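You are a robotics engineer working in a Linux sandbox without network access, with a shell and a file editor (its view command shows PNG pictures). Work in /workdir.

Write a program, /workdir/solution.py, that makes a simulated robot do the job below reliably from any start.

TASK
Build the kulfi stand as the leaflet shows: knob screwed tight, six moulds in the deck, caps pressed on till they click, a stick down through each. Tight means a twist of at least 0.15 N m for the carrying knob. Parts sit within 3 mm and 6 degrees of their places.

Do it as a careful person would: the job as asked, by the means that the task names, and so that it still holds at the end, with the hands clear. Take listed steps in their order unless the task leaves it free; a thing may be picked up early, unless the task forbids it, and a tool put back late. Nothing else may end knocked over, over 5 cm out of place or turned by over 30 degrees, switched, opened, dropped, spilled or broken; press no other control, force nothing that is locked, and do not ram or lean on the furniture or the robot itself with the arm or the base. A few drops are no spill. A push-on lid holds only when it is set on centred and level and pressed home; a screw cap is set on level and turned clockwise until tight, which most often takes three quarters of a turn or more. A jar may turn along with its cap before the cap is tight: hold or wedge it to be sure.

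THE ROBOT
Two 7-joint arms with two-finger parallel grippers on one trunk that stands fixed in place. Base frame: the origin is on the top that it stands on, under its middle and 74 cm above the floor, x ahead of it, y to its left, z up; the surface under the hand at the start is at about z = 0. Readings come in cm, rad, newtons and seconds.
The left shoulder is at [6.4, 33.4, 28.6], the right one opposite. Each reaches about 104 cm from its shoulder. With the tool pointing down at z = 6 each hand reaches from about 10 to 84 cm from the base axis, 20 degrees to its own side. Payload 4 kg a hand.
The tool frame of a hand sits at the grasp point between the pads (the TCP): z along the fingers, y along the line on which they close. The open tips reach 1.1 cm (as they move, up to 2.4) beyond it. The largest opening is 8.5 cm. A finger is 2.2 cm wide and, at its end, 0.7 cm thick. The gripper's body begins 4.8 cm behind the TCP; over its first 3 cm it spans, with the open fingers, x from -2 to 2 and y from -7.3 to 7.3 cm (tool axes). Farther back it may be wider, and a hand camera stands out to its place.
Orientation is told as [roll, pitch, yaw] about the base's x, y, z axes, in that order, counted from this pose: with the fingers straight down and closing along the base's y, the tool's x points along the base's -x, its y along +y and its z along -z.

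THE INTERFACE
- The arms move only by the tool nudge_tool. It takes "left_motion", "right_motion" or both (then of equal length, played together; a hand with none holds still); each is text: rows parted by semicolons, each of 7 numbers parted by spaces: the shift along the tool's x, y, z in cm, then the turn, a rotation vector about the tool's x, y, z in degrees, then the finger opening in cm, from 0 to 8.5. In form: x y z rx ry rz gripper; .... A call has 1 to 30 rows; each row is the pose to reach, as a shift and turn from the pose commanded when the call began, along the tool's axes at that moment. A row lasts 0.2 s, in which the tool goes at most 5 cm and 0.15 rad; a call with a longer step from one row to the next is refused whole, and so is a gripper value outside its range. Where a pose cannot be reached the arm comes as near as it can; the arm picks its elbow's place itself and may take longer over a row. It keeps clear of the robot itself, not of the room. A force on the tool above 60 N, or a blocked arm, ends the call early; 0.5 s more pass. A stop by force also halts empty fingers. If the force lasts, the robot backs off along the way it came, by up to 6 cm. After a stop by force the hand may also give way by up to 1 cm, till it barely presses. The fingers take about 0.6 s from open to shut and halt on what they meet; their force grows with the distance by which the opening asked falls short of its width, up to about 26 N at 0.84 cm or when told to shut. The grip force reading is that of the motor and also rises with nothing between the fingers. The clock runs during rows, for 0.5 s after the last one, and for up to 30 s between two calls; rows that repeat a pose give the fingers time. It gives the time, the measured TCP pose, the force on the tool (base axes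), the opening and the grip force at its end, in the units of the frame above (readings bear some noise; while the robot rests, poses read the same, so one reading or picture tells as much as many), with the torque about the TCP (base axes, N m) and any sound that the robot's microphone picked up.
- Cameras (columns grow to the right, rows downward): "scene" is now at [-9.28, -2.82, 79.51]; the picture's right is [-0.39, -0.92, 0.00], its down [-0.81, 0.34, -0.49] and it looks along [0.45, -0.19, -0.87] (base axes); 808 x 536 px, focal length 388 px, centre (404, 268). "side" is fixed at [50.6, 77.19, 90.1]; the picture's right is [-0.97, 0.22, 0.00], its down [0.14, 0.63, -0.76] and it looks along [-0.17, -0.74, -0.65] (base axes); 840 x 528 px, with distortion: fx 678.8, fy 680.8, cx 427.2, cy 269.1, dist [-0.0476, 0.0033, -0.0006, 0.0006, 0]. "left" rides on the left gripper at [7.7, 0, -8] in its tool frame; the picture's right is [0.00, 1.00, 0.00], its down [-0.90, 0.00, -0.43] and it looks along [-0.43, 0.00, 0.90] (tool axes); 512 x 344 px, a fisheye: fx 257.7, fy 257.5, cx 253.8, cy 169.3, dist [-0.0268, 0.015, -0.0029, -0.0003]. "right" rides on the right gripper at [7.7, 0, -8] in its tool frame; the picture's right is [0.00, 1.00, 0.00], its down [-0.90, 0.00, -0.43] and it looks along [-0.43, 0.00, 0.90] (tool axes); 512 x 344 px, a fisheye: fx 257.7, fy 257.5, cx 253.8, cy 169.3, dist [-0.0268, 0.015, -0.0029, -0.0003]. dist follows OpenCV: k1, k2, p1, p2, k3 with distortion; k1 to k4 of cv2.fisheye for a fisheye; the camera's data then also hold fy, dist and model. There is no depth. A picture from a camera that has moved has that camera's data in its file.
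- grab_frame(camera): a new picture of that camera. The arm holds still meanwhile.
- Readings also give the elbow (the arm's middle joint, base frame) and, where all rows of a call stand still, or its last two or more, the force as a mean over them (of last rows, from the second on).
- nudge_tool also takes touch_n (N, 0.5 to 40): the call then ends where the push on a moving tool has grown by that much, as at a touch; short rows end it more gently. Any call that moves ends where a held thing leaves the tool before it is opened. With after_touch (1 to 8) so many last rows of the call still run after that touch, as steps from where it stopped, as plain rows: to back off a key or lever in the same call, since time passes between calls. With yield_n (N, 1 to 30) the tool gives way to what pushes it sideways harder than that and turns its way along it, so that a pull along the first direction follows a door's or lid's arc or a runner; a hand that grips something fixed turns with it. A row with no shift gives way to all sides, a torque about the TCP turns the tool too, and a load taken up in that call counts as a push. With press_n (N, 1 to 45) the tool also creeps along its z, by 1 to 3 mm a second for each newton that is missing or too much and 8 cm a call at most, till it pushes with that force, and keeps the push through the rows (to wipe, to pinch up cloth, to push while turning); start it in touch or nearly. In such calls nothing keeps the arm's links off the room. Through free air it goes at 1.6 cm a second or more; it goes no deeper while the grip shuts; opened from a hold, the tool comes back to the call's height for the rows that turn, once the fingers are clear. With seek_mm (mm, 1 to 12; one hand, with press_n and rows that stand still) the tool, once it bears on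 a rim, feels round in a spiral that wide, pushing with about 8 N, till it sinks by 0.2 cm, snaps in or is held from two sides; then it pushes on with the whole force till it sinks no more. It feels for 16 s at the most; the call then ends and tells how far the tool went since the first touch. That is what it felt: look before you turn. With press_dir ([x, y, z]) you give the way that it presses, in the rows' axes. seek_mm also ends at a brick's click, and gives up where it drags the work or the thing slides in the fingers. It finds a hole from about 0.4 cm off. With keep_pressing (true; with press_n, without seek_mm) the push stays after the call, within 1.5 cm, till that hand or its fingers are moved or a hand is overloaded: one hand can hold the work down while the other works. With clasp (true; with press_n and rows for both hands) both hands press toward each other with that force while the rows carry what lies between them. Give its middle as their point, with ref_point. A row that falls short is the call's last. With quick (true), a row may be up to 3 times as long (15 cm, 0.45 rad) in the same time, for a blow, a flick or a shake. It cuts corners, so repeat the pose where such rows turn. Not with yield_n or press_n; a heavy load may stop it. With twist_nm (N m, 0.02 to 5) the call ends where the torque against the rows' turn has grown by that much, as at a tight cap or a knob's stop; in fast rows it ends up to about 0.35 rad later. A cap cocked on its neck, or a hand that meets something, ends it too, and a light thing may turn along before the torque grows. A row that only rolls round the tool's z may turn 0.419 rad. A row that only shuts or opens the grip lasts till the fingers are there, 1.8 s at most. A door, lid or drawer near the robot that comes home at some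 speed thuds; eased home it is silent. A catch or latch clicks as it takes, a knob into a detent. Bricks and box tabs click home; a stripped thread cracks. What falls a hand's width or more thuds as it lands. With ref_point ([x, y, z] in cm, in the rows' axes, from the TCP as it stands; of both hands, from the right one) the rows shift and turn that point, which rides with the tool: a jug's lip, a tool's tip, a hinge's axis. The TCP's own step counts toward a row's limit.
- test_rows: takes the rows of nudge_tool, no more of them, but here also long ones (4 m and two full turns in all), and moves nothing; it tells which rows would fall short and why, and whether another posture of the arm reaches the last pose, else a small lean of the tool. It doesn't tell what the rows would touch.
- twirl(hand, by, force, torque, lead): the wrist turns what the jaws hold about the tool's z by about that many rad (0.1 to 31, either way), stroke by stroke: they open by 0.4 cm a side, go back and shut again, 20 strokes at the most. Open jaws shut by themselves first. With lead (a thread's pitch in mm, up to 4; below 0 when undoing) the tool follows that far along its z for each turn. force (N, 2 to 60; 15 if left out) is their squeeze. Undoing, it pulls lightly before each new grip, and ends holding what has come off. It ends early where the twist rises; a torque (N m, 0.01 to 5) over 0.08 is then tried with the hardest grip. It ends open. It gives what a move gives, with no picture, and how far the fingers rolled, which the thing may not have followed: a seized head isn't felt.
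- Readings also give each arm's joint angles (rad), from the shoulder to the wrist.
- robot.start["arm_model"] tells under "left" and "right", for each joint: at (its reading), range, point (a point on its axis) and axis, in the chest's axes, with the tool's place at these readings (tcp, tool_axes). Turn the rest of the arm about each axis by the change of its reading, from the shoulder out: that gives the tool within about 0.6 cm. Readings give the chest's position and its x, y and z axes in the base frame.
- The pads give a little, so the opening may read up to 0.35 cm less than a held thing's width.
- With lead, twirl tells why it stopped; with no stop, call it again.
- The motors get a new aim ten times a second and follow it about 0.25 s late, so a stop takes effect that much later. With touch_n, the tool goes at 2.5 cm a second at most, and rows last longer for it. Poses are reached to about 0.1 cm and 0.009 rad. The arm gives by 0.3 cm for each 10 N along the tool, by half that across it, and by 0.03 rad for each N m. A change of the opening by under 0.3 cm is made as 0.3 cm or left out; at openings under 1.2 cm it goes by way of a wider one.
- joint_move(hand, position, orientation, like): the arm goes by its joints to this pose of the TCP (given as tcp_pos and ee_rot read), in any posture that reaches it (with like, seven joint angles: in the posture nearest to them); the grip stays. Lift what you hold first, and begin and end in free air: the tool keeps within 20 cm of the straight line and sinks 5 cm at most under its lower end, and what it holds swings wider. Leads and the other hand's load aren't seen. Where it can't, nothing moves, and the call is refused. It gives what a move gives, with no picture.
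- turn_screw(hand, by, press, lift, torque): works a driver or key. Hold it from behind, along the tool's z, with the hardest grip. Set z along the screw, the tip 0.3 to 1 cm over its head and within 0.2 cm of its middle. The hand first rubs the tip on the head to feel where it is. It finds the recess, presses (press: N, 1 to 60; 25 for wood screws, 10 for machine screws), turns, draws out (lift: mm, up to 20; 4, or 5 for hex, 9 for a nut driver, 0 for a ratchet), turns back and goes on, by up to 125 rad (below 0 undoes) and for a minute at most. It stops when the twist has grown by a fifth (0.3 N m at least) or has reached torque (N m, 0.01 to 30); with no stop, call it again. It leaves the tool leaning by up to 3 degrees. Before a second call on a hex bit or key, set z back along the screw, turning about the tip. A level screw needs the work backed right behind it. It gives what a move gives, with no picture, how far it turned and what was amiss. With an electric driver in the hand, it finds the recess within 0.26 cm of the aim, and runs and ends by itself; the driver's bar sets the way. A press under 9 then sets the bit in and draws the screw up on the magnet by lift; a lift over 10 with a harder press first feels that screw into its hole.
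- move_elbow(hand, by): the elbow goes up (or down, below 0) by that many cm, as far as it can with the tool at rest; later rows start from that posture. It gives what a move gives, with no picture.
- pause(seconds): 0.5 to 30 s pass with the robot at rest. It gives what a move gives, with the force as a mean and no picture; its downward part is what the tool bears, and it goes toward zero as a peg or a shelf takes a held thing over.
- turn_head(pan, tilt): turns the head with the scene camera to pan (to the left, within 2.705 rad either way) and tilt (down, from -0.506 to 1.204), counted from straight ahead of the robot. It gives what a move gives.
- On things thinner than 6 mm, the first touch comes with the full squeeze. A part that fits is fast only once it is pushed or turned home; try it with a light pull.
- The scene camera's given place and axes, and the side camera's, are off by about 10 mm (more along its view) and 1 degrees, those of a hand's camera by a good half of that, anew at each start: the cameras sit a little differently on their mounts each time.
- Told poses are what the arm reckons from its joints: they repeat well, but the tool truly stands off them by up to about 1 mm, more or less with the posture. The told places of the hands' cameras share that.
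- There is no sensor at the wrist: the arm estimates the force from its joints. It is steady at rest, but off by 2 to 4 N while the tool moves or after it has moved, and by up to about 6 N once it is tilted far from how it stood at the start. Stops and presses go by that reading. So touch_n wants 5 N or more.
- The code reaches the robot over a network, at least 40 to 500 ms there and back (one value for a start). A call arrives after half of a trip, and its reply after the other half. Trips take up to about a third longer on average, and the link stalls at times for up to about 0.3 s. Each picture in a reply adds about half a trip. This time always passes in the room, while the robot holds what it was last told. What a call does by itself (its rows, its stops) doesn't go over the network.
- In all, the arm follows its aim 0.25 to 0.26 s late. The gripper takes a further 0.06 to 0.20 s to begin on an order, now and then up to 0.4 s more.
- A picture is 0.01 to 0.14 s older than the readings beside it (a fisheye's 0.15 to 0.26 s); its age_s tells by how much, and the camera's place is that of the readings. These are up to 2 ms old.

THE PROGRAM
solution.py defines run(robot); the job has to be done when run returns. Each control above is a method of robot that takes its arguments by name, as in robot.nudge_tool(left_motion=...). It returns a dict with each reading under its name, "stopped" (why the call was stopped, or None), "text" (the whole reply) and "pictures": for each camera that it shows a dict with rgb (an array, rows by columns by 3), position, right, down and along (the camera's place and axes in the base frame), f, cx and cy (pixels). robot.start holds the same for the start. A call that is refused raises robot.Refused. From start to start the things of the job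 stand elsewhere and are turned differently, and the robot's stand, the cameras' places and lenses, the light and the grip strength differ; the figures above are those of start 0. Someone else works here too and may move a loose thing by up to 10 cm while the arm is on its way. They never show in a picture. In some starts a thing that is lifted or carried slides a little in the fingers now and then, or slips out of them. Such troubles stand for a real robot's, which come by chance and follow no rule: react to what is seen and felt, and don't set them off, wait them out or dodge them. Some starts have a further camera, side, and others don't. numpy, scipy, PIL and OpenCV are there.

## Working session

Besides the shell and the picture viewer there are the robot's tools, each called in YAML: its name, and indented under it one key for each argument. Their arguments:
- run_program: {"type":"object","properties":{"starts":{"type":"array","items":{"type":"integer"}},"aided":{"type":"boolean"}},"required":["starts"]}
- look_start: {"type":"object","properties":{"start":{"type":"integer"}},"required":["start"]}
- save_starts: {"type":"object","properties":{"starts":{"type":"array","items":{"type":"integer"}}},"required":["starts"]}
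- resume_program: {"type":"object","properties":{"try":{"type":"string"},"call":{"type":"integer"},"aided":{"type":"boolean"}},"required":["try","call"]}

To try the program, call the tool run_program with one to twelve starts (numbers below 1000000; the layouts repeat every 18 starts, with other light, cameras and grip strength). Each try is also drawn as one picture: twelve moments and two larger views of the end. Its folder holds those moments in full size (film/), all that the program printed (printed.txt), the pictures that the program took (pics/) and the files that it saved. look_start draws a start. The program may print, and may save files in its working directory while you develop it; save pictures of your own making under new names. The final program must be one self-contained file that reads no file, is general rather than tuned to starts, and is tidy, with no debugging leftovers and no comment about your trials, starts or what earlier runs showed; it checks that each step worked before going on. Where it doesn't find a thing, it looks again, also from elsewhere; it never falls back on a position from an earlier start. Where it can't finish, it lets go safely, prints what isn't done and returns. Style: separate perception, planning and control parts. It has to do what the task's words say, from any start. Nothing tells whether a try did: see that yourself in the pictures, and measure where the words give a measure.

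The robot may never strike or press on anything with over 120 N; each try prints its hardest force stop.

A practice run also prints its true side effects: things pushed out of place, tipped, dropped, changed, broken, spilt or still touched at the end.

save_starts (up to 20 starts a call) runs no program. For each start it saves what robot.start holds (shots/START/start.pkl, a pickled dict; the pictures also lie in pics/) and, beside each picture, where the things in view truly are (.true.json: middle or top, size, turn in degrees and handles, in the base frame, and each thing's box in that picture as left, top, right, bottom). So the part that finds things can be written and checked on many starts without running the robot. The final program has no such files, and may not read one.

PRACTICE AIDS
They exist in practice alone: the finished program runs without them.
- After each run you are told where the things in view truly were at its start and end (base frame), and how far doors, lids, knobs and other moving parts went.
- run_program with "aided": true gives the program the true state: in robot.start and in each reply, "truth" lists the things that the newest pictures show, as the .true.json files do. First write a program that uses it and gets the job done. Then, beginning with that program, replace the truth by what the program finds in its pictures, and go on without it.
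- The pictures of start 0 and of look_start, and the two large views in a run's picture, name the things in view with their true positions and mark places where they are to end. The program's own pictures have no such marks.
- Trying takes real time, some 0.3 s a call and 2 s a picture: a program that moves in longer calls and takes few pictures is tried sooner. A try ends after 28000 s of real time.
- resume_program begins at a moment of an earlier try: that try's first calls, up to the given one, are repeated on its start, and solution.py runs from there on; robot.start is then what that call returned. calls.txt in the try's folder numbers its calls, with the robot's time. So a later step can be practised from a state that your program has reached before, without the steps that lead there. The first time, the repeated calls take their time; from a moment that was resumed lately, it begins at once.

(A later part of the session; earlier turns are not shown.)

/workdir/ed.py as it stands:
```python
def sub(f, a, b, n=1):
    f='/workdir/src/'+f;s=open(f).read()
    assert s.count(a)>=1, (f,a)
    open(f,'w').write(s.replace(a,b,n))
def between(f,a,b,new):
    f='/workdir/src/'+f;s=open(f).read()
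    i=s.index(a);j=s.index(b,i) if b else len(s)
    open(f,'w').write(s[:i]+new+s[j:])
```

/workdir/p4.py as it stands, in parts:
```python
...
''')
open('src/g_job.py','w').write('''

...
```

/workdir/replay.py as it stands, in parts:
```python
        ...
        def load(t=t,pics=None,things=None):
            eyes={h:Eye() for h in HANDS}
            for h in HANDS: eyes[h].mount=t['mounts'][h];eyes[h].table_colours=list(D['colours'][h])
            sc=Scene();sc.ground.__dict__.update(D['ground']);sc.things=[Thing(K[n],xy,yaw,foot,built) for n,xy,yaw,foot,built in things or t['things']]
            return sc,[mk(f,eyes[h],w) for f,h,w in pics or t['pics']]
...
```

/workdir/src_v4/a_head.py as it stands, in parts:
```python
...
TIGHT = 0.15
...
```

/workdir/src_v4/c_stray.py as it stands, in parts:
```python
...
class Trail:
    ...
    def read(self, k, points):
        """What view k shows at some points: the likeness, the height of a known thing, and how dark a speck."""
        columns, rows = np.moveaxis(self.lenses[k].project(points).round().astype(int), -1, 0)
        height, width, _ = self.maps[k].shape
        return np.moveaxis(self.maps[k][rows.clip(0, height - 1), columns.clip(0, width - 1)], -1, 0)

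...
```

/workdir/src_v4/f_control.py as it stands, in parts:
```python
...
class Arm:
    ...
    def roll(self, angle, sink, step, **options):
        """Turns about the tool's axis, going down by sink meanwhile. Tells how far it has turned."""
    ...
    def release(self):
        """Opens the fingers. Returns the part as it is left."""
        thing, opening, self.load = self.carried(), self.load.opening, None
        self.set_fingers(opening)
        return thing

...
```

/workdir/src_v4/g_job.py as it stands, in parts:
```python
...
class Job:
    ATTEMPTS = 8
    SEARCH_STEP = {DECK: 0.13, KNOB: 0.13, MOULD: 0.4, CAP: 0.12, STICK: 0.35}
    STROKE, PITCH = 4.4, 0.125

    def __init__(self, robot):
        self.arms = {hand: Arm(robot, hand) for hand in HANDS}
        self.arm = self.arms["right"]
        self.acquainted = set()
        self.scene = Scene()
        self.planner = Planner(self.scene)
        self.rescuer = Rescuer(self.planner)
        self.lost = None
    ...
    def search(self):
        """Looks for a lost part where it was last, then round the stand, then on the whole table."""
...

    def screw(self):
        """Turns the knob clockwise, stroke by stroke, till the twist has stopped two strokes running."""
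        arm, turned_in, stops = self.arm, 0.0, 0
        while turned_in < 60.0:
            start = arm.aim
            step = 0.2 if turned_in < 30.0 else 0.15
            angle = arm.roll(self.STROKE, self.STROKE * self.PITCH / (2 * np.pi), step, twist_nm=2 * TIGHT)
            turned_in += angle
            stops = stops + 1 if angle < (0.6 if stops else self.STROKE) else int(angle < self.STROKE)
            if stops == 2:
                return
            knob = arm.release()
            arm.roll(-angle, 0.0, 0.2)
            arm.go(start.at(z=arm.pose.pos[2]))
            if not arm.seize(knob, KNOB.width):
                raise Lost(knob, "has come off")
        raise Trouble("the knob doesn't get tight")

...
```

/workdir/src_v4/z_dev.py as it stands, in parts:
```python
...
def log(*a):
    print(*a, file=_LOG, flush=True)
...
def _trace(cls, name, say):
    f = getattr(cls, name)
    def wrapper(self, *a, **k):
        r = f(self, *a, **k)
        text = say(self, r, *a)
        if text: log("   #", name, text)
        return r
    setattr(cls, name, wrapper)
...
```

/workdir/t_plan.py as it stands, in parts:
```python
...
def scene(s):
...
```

resume_program:
  try: "022_start51"
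  call: 131

```text
start 51: the program ran to its end; ended at 357 s after 63 calls; force stops 0; side effects: none; picture: runs/023_start51/film.png
truly, at the start (base frame, cm): kulfi stand base middle [37.8, -18.0, 4.4], turned -90.0 degrees; six-hole deck middle [46.8, 11.5, 1.1], turned -90.0 degrees; kulfi mould middle [21.3, -14.2, 4.3], turned -147.0 degrees; bamboo stick middle [40.9, -40.5, 7.4], turned 80.0 degrees; kulfi mould middle [20.0, -3.5, 4.3], turned -162.0 degrees; bamboo stick middle [40.1, -44.9, 7.4], turned 80.0 degrees; kulfi mould middle [9.6, 7.2, 4.3], turned -125.0 degrees; bamboo stick middle [39.3, -49.3, 7.4], turned 80.0 degrees; kulfi mould middle [30.6, 5.3, 4.3], turned -152.0 degrees; bamboo stick middle [44.8, -41.2, 7.4], turned 80.0 degrees; kulfi mould middle [32.7, 18.0, 4.3], turned -54.0 degrees; bamboo stick middle [44.0, -45.6, 7.4], turned 80.0 degrees; kulfi mould middle [11.6, 16.5, 4.3], turned -19.0 degrees; bamboo stick middle [43.3, -50.0, 7.4], turned 80.0 degrees; carrying knob middle [55.3, -46.3, 1.4], turned 162.0 degrees; mould cap middle [16.5, -34.8, 1.0], turned -80.0 degrees
truly, at the end (base frame, cm): kulfi stand base middle [37.7, -18.0, 4.4], turned -114.0 degrees; six-hole deck middle [37.7, -18.0, 6.5], turned -137.0 degrees; kulfi mould middle [21.3, -14.2, 4.3], turned -147.0 degrees; bamboo stick middle [40.9, -40.5, 7.4], turned 80.0 degrees; kulfi mould middle [20.0, -3.5, 4.3], turned -162.0 degrees; bamboo stick middle [40.1, -44.9, 7.4], turned 80.0 degrees; kulfi mould middle [9.6, 7.2, 4.3], turned -125.0 degrees; bamboo stick middle [39.3, -49.3, 7.4], turned 80.0 degrees; kulfi mould middle [30.6, 5.3, 4.3], turned -152.0 degrees; bamboo stick middle [44.8, -41.2,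 7.4], turned 80.0 degrees; kulfi mould middle [32.7, 18.0, 4.3], turned -54.0 degrees; bamboo stick middle [44.0, -45.6, 7.4], turned 80.0 degrees; kulfi mould middle [11.6, 16.5, 4.3], turned -19.0 degrees; bamboo stick middle [43.3, -50.0, 7.4], turned 80.0 degrees; carrying knob middle [37.7, -18.0, 9.0], turned -98.0 degrees; mould cap middle [16.5, -34.8, 1.0], turned -80.0 degrees
rest -0.13
0.30 -0.05  w2.95  | 0.60 -0.15  w2.95  | 0.90 0.05  w2.95  | 1.21 0.04  w2.95  | 1.51 0.04  w2.95  | 1.81 0.03  w2.95  | 2.11 -0.08  w2.92  | 2.41 -0.11  w2.92  | 2.71 0.04  w2.92  | open -0.10
3.01 -0.03  w2.92  | 3.31 -0.08  w2.92  | 3.61 -0.07  w2.92  | 3.91 -0.03  w2.92  | 4.20 0.31  w2.92  | 4.49 0.19  w2.88  | 4.79 -0.09  w2.92  | 4.88 -0.45 STOP w2.92  | open -0.11

small steps without a stop
4.91 0.24 w2.92  | 4.94 -0.07 w2.92  | 4.97 0.06 w2.88  | 4.99 0.48 w2.88  | 5.02 0.01 w2.92  | 5.05 0.11 w2.92  | 5.08 0.01 w2.92  | 5.10 0.18 w2.92  | open 0.04
```

```bash
cd /workdir; for d in runs/00[2-9]_* runs/010_*; do echo "== $d $(wc -l < $d/printed.txt) $(grep -c 'twirl' $d/calls.txt) twirl; twist $(grep -c twist_nm $d/solution.py)"; done; grep -ln "twirl\|twist_nm" *.py; grep -i -h "twist\|torque\|Mz\|moment" runs/00[2-9]_*/printed.txt | cut -c1-220 | head -40
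```

```text
== runs/002_start0 37 0 twirl; twist 0
== runs/003_start0 32 0 twirl; twist 0
== runs/004_start0 38 0 twirl; twist 0
== runs/005_start0 38 0 twirl; twist 0
== runs/006_start0 22 3 twirl; twist 0
== runs/007_start0 53 3 twirl; twist 1
== runs/008_start0 96 3 twirl; twist 0
== runs/009_start0 110 3 twirl; twist 0
== runs/010_start0 102 3 twirl; twist 0
p4.py
solution.py
t_mock.py
left_moment: [-0.05, -0.01, 0.03]
right_moment: [0.01, 0.0, -0.05]
dict_keys(['stopped', 'text', 'time', 'left_tcp_pos', 'left_ee_rot', 'left_force', 'left_moment', 'left_width', 'left_grasp_force', 'left_joint angles', 'left_elbow', 'right_tcp_pos', 'right_ee_rot', 'right_force', 'righ
r twirl{'hand': 'right', 'by': 20, 'force': 26, 'torque': 0.25, 'lead': 1.25} -> [37.84, -22.96, 11.14] [-0.003, -0.01, 0.263] F [0.0, 0.8, -0.3] M [-0.14, 0.0, 0.01] w 4.48 0.0 q [0.9, 0.44, 0.78, 2.19, -0.49, 0.68, -2.
r twirl{'hand': 'right', 'by': 20, 'force': 26, 'torque': 0.25, 'lead': 1.25} -> [37.76, -22.97, 10.85] [-0.01, -0.007, -0.62] F [-0.1, -0.1, 1.5] M [0.1, -0.17, -0.16] w 4.48 0.0 q [1.22, 0.77, 1.39, 2.19, -0.91, 1.02, 
r twirl{'hand': 'right', 'by': 20, 'force': 26, 'torque': 0.25, 'lead': 1.25} -> [37.76, -22.98, 10.68] [0.005, 0.01, 2.224] F [-0.5, -0.7, 0.3] M [0.0, -0.29, -0.03] w 4.51 0.0 q [0.74, 0.41, 0.55, 2.18, -0.34, 0.64, -0
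     | stopped: the twist at the wrist rose to the torque asked for
r roll 2.50 {'twist_nm': 0.3} -> [37.74, -22.92, 10.65] [-0.002, 0.007, 2.066] F [0.6, 0.4, 0.3] M [-0.3, -0.1, -0.36] w 2.88 25.9 q [0.83, 0.43, 0.68, 2.18, -0.44, 0.65, -0.92] t 270.4 stopped in row 7 (right hand): the
```

```bash
cd /workdir; grep -A4 "twirl\|roll" runs/007_start0/printed.txt | cut -c1-330 | head -30; grep -h "deck>pick>rise\|deck>fetch>pick>rise\|deck>fetch>pick>lower" runs/022_*/log.txt | grep -o "F \[[^]]*\]" | tr '\n' ' '; python - <<'E'
import json,glob
t=json.load(open(glob.glob('/workdir/shots/0/pics/*scene.true.json')[0] if glob.glob('/workdir/shots/0/pics/*scene.true.json') else glob.glob('/workdir/shots/0/**/*.true.json',recursive=True)[0]))
t=t if isinstance(t,list) else t.get('things',t)
for x in t:
    if 'base' in str(x) or 'knob' in str(x): print(x)
E
```

```text
r roll 0.04  -> [37.76, -23.0, 10.68] [0.005, 0.01, 2.194] F [0.8, -0.9, 1.5] M [-0.01, -0.24, 0.51] w 2.88 26.1 q [0.74, 0.41, 0.56, 2.18, -0.35, 0.64, -0.89] t 244.3 
       [('base', -90.0, 0.0), ('deck', -92.0, 5.4), ('knob', -159.0, 7.6)]
r roll 0.04  -> [37.75, -23.0, 10.68] [0.005, 0.01, 2.156] F [-0.9, -1.1, 0.7] M [0.08, -0.09, 0.36] w 2.91 25.8 q [0.75, 0.42, 0.57, 2.18, -0.35, 0.64, -0.92] t 245.5 
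       [('base', -90.0, 0.0), ('deck', -92.0, 5.4), ('knob', -161.0, 7.6)]
r roll 0.04  -> [37.74, -23.0, 10.68] [0.005, 0.011, 2.115] F [0.8, -0.8, 1.3] M [-0.06, 0.15, 0.46] w 2.91 25.3 q [0.76, 0.42, 0.58, 2.18, -0.36, 0.64, -0.95] t 246.8 
       [('base', -91.0, 0.0), ('deck', -92.0, 5.4), ('knob', -163.0, 7.6)]
r roll 0.04  -> [37.72, -23.01, 10.68] [0.005, 0.01, 2.077] F [-0.3, 0.1, 2.2] M [-0.14, 0.26, 0.44] w 2.91 25.7 q [0.76, 0.42, 0.59, 2.18, -0.37, 0.64, -0.98] t 248.0 
       [('base', -91.0, 0.0), ('deck', -92.0, 5.4), ('knob', -164.0, 7.6)]
r roll 0.04  -> [37.71, -22.98, 10.69] [0.003, 0.009, 2.037] F [-1.0, 0.3, 2.0] M [-0.09, -0.05, 0.45] w 2.91 26.2 q [0.77, 0.42, 0.6, 2.18, -0.38, 0.64, -1.01] t 249.2 
       [('base', -91.0, 0.0), ('deck', -93.0, 5.4), ('knob', -166.0, 7.6)]
r roll 0.04  -> [37.72, -23.0, 10.69] [0.005, 0.007, 1.997] F [-2.7, 0.4, 0.8] M [-0.02, -0.38, 0.4] w 2.91 25.5 q [0.77, 0.42, 0.61, 2.18, -0.38, 0.65, -1.04] t 250.5 
       [('base', -92.0, 0.0), ('deck', -93.0, 5.4), ('knob', -167.0, 7.6)]
r roll 0.04  -> [37.74, -23.06, 10.67] [0.003, 0.012, 1.951] F [-1.3, -1.9, 0.1] M [-0.08, -0.19, 0.5] w 2.94 25.8 q [0.79, 0.42, 0.62, 2.18, -0.39, 0.65, -1.08] t 251.7 
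       [('base', -92.0, 0.0), ('deck', -93.0, 5.4), ('knob', -168.0, 7.6)]
r roll -0.04  -> [37.73, -23.02, 10.67] [0.005, 0.014, 1.979] F [-1.7, -2.3, -0.2] M [0.0, -0.18, 0.1] w 2.91 25.7 q [0.78, 0.42, 0.62, 2.18, -0.38, 0.65, -1.06] t 252.9 
       [('base', -92.0, 0.0), ('deck', -93.0, 5.4), ('knob', -168.0, 7.6)]
r roll -0.04  -> [37.7, -22.98, 10.67] [0.005, 0.012, 2.018] F [-2.5, 0.7, 3.7] M [0.25, -0.15, -0.22] w 2.91 25.9 q [0.78, 0.42, 0.61, 2.18, -0.37, 0.65, -1.03] t 254.2 
       [('base', -92.0, 0.0), ('deck', -93.0, 5.4), ('knob', -168.0, 7.6)]
r roll -0.04  -> [37.72, -23.01, 10.67] [0.007, 0.012, 2.049] F [-2.7, 0.0, -0.1] M [0.29, -0.41, -0.37] w 2.88 25.7 q [0.77, 0.42, 0.6, 2.18, -0.37, 0.65, -1.01] t 255.4 
       [('base', -92.0, 0.0), ('deck', -93.0, 5.4), ('knob', -167.0, 7.6)]
r roll -0.04  -> [37.7, -22.98, 10.66] [0.007, 0.01, 2.094] F [-2.8, 1.6, 1.0] M [0.08, -0.08, -0.49] w 2.91 25.6 q [0.76, 0.42, 0.58, 2.18, -0.36, 0.64, -0.97] t 256.6 
       [('base', -92.0, 0.0), ('deck', -93.0, 5.4), ('knob', -167.0, 7.6)]
r roll -0.04  -> [37.7, -22.99, 10.67] [0.007, 0.009, 2.133] F [-2.9, 1.4, 0.9] M [-0.06, 0.09, -0.54] w 2.91 26.1 q [0.75, 0.42, 0.57, 2.18, -0.35, 0.64, -0.94] t 257.8 
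       [('base', -92.0, 0.0), ('deck', -93.0, 5.4), ('knob', -165.0, 7.6)]
r roll -0.04  -> [37.72, -23.02, 10.66] [0.007, 0.009, 2.175] F [-3.0, 0.5, 2.6] M [0.11, -0.39, -0.57] w 2.91 25.5 q [0.74, 0.41, 0.56, 2.18, -0.35, 0.64, -0.91] t 259.1 
       [('base', -91.0, 0.0), ('deck', -93.0, 5.4), ('knob', -162.0, 7.6)]
r roll -0.04  -> [37.72, -23.02, 10.66] [0.007, 0.01, 2.216] F [-1.8, -0.3, 0.1] M [0.09, -0.63, -0.21] w 2.91 25.3 q [0.73, 0.41, 0.55, 2.18, -0.34, 0.64, -0.87] t 260.3 
       [('base', -91.0, 0.0), ('deck', -93.0, 5.4), ('knob', -160.0, 7.6)]
r roll -0.04  -> [37.72, -23.02, 10.66] [0.007, 0.01, 2.26] F [-0.6, -0.2, 1.2] M [0.17, -0.28, -0.3] w 2.91 26.4 q [0.72, 0.41, 0.53, 2.18, -0.33, 0.63, -0.84] t 261.5 
       [('base', -91.0, 0.0), ('deck', -93.0, 5.4), ('knob', -158.0, 7.6)]
F [1.0, 1.0, 2.0] F [1.0, 1.0, -3.0] F [-0.0, 1.0, 1.0] F [-0.0, 1.0, -1.0] F [0.0, 0.0, 1.0] F [-1.0, 0.0, -1.0] F [1.0, 0.0, -1.0] F [2.0, 0.0, -5.0] F [-0.0, -1.0, 1.0] F [1.0, -1.0, -1.0] F [0.0, 0.0, -0.0] F [0.0, 0.0, -1.0] F [-3.0, -2.0, 1.0] F [0.0, -0.0, -3.0] F [-0.0, -0.0, 2.0] F [-1.0, -1.0, -1.0] F [-0.0, 1.0, -0.0] F [-0.0, 0.0, -3.0] F [-1.0, 2.0, 1.0] F [-1.0, 0.0, -3.0] F [-0.0, -1.0, 0.0] F [-0.0, -1.0, -2.0] F [-2.0, 2.0, 2.0] F [-1.0, -0.0, -2.0] {'name': 'kulfi stand base', 'centre': [37.8, -23.0, 4.4], 'size': [18.4, 18.4, 8.8], 'yaw': -90.0, 'tilt': 0, 'foot_top_z': [0.0, 8.8], 'box': [361, 210, 439, 276]}
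{'name': 'carrying knob', 'centre': [42.8, -39.5, 1.4], 'size': [3.0, 3.0, 2.8], 'yaw': -77.0, 'tilt': 0, 'foot_top_z': [0.0, 2.8], 'box': [446, 194, 459, 209]}
```

```bash
cd /workdir; cat > t_turn.py <<'E'
import sys,re,glob
for d in sorted(sum((glob.glob(f'runs/{p}_*') for p in sys.argv[1:]),[])):
    T=0;ev=[]
    try: L=open(d+'/log.txt').read().split('\n')
    except Exception: continue
    for l in L:
        if 'twist_nm' in l:
            m=re.search(r'stopped in row (\d+)',l);step=0.2 if T<30 else 0.147
            a=4.4 if not m else max((int(m[1])-1.3)*step,0.05);T+=a
            if m: ev.append('%.1f'%T)
    print(d[5:].replace('_start',':'),'/'.join(ev),'<<<' if T<37.3 else '',end=' | ')
E
python t_turn.py 016 018 019 022; cat > e5.py <<'E'
from ed import *
sub('g_job.py','''    STROKE, PITCH = 4.4, 0.125
''','''    STROKE, THREAD, PITCH = 4.4, 12 * np.pi, 0.125   # the knob's turn in one grip, its whole turn, and the pitch
''')
between('g_job.py','    def screw(self):','            knob = arm.release()','''    def screw(self):
        """Turns the knob clockwise, stroke by stroke, till the twist has stopped several strokes running at once.

        The twist is only estimated, so more stops are wanted as long as the knob hasn't made the thread's whole turn.
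        """
        arm, turned_in, stops = self.arm, 0.0, 0
        while turned_in < 1.6 * self.THREAD:
            start = arm.aim
            step = 0.2 if turned_in < 0.8 * self.THREAD else 0.15
            angle = arm.roll(self.STROKE, self.STROKE * self.PITCH / (2 * np.pi), step, twist_nm=2 * TIGHT)
            turned_in += angle
            stops = stops + 1 if angle < 0.6 else int(angle < self.STROKE)
            if stops >= (3 if turned_in > self.THREAD else 7):
                return
''')
sub('z_dev.py','#FORCE','''_trace(Arm, "roll", lambda s, r, a, *x: "%.2f" % r if a > 0 else "")
#FORCE''')
E
python e5.py; ./mk.sh
```

```text
016:18 38.1/38.2  | 016:19 38.1/38.2  | 016:20 38.1/38.2  | 016:21 37.9/38.2  | 016:22  <<< | 016:23  <<< | 016:24 7.9/16.3/19.0/37.9/38.1  | 016:25 38.1/38.2  | 016:26 5.1/19.9/37.9/38.1  | 016:27  <<< | 016:28 38.1/38.3  | 016:29  <<< | 018:30 0.5/17.5/25.0/37.9/38.1  | 018:31 9.3/22.3/27.8/35.1/36.2/38.3/38.5  | 018:32 42.5/42.7  | 018:33 38.1/38.3  | 018:34 29.5/38.0/38.1  | 018:35 38.2/38.5  | 018:36 14.9/38.1/38.3  | 018:37 7.9/37.8/37.9  | 018:38 19.5/38.0/38.2  | 018:39 6.7/19.7/37.8/37.9  | 018:40 38.1/38.3  | 018:41 37.9/38.1  | 019:0 5.5/38.1/38.3  | 019:10  <<< | 019:11 37.4/38.1/38.2  | 019:13 38.1/38.3  | 019:14  <<< | 019:15 34.1/38.2/38.3  | 019:16  <<< | 019:2  <<< | 019:4 37.9/38.1  | 019:6 38.2/38.5  | 019:8 37.9/38.2  | 019:9 42.2/42.5  | 022:42 37.9/38.2  | 022:43 38.2/38.5  | 022:44 37.9/38.1  | 022:45 38.2/38.3  | 022:46 38.2/38.3  | 022:47 22.3/37.8/38.0  | 022:48 38.4/38.6  | 022:49 37.9/38.2  | 022:50 38.1/38.2  | 022:51 9.3/33.5/33.8 <<< | 022:52 42.5/42.7  | 022:53 37.8/38.1  | 2358 solution.py
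```

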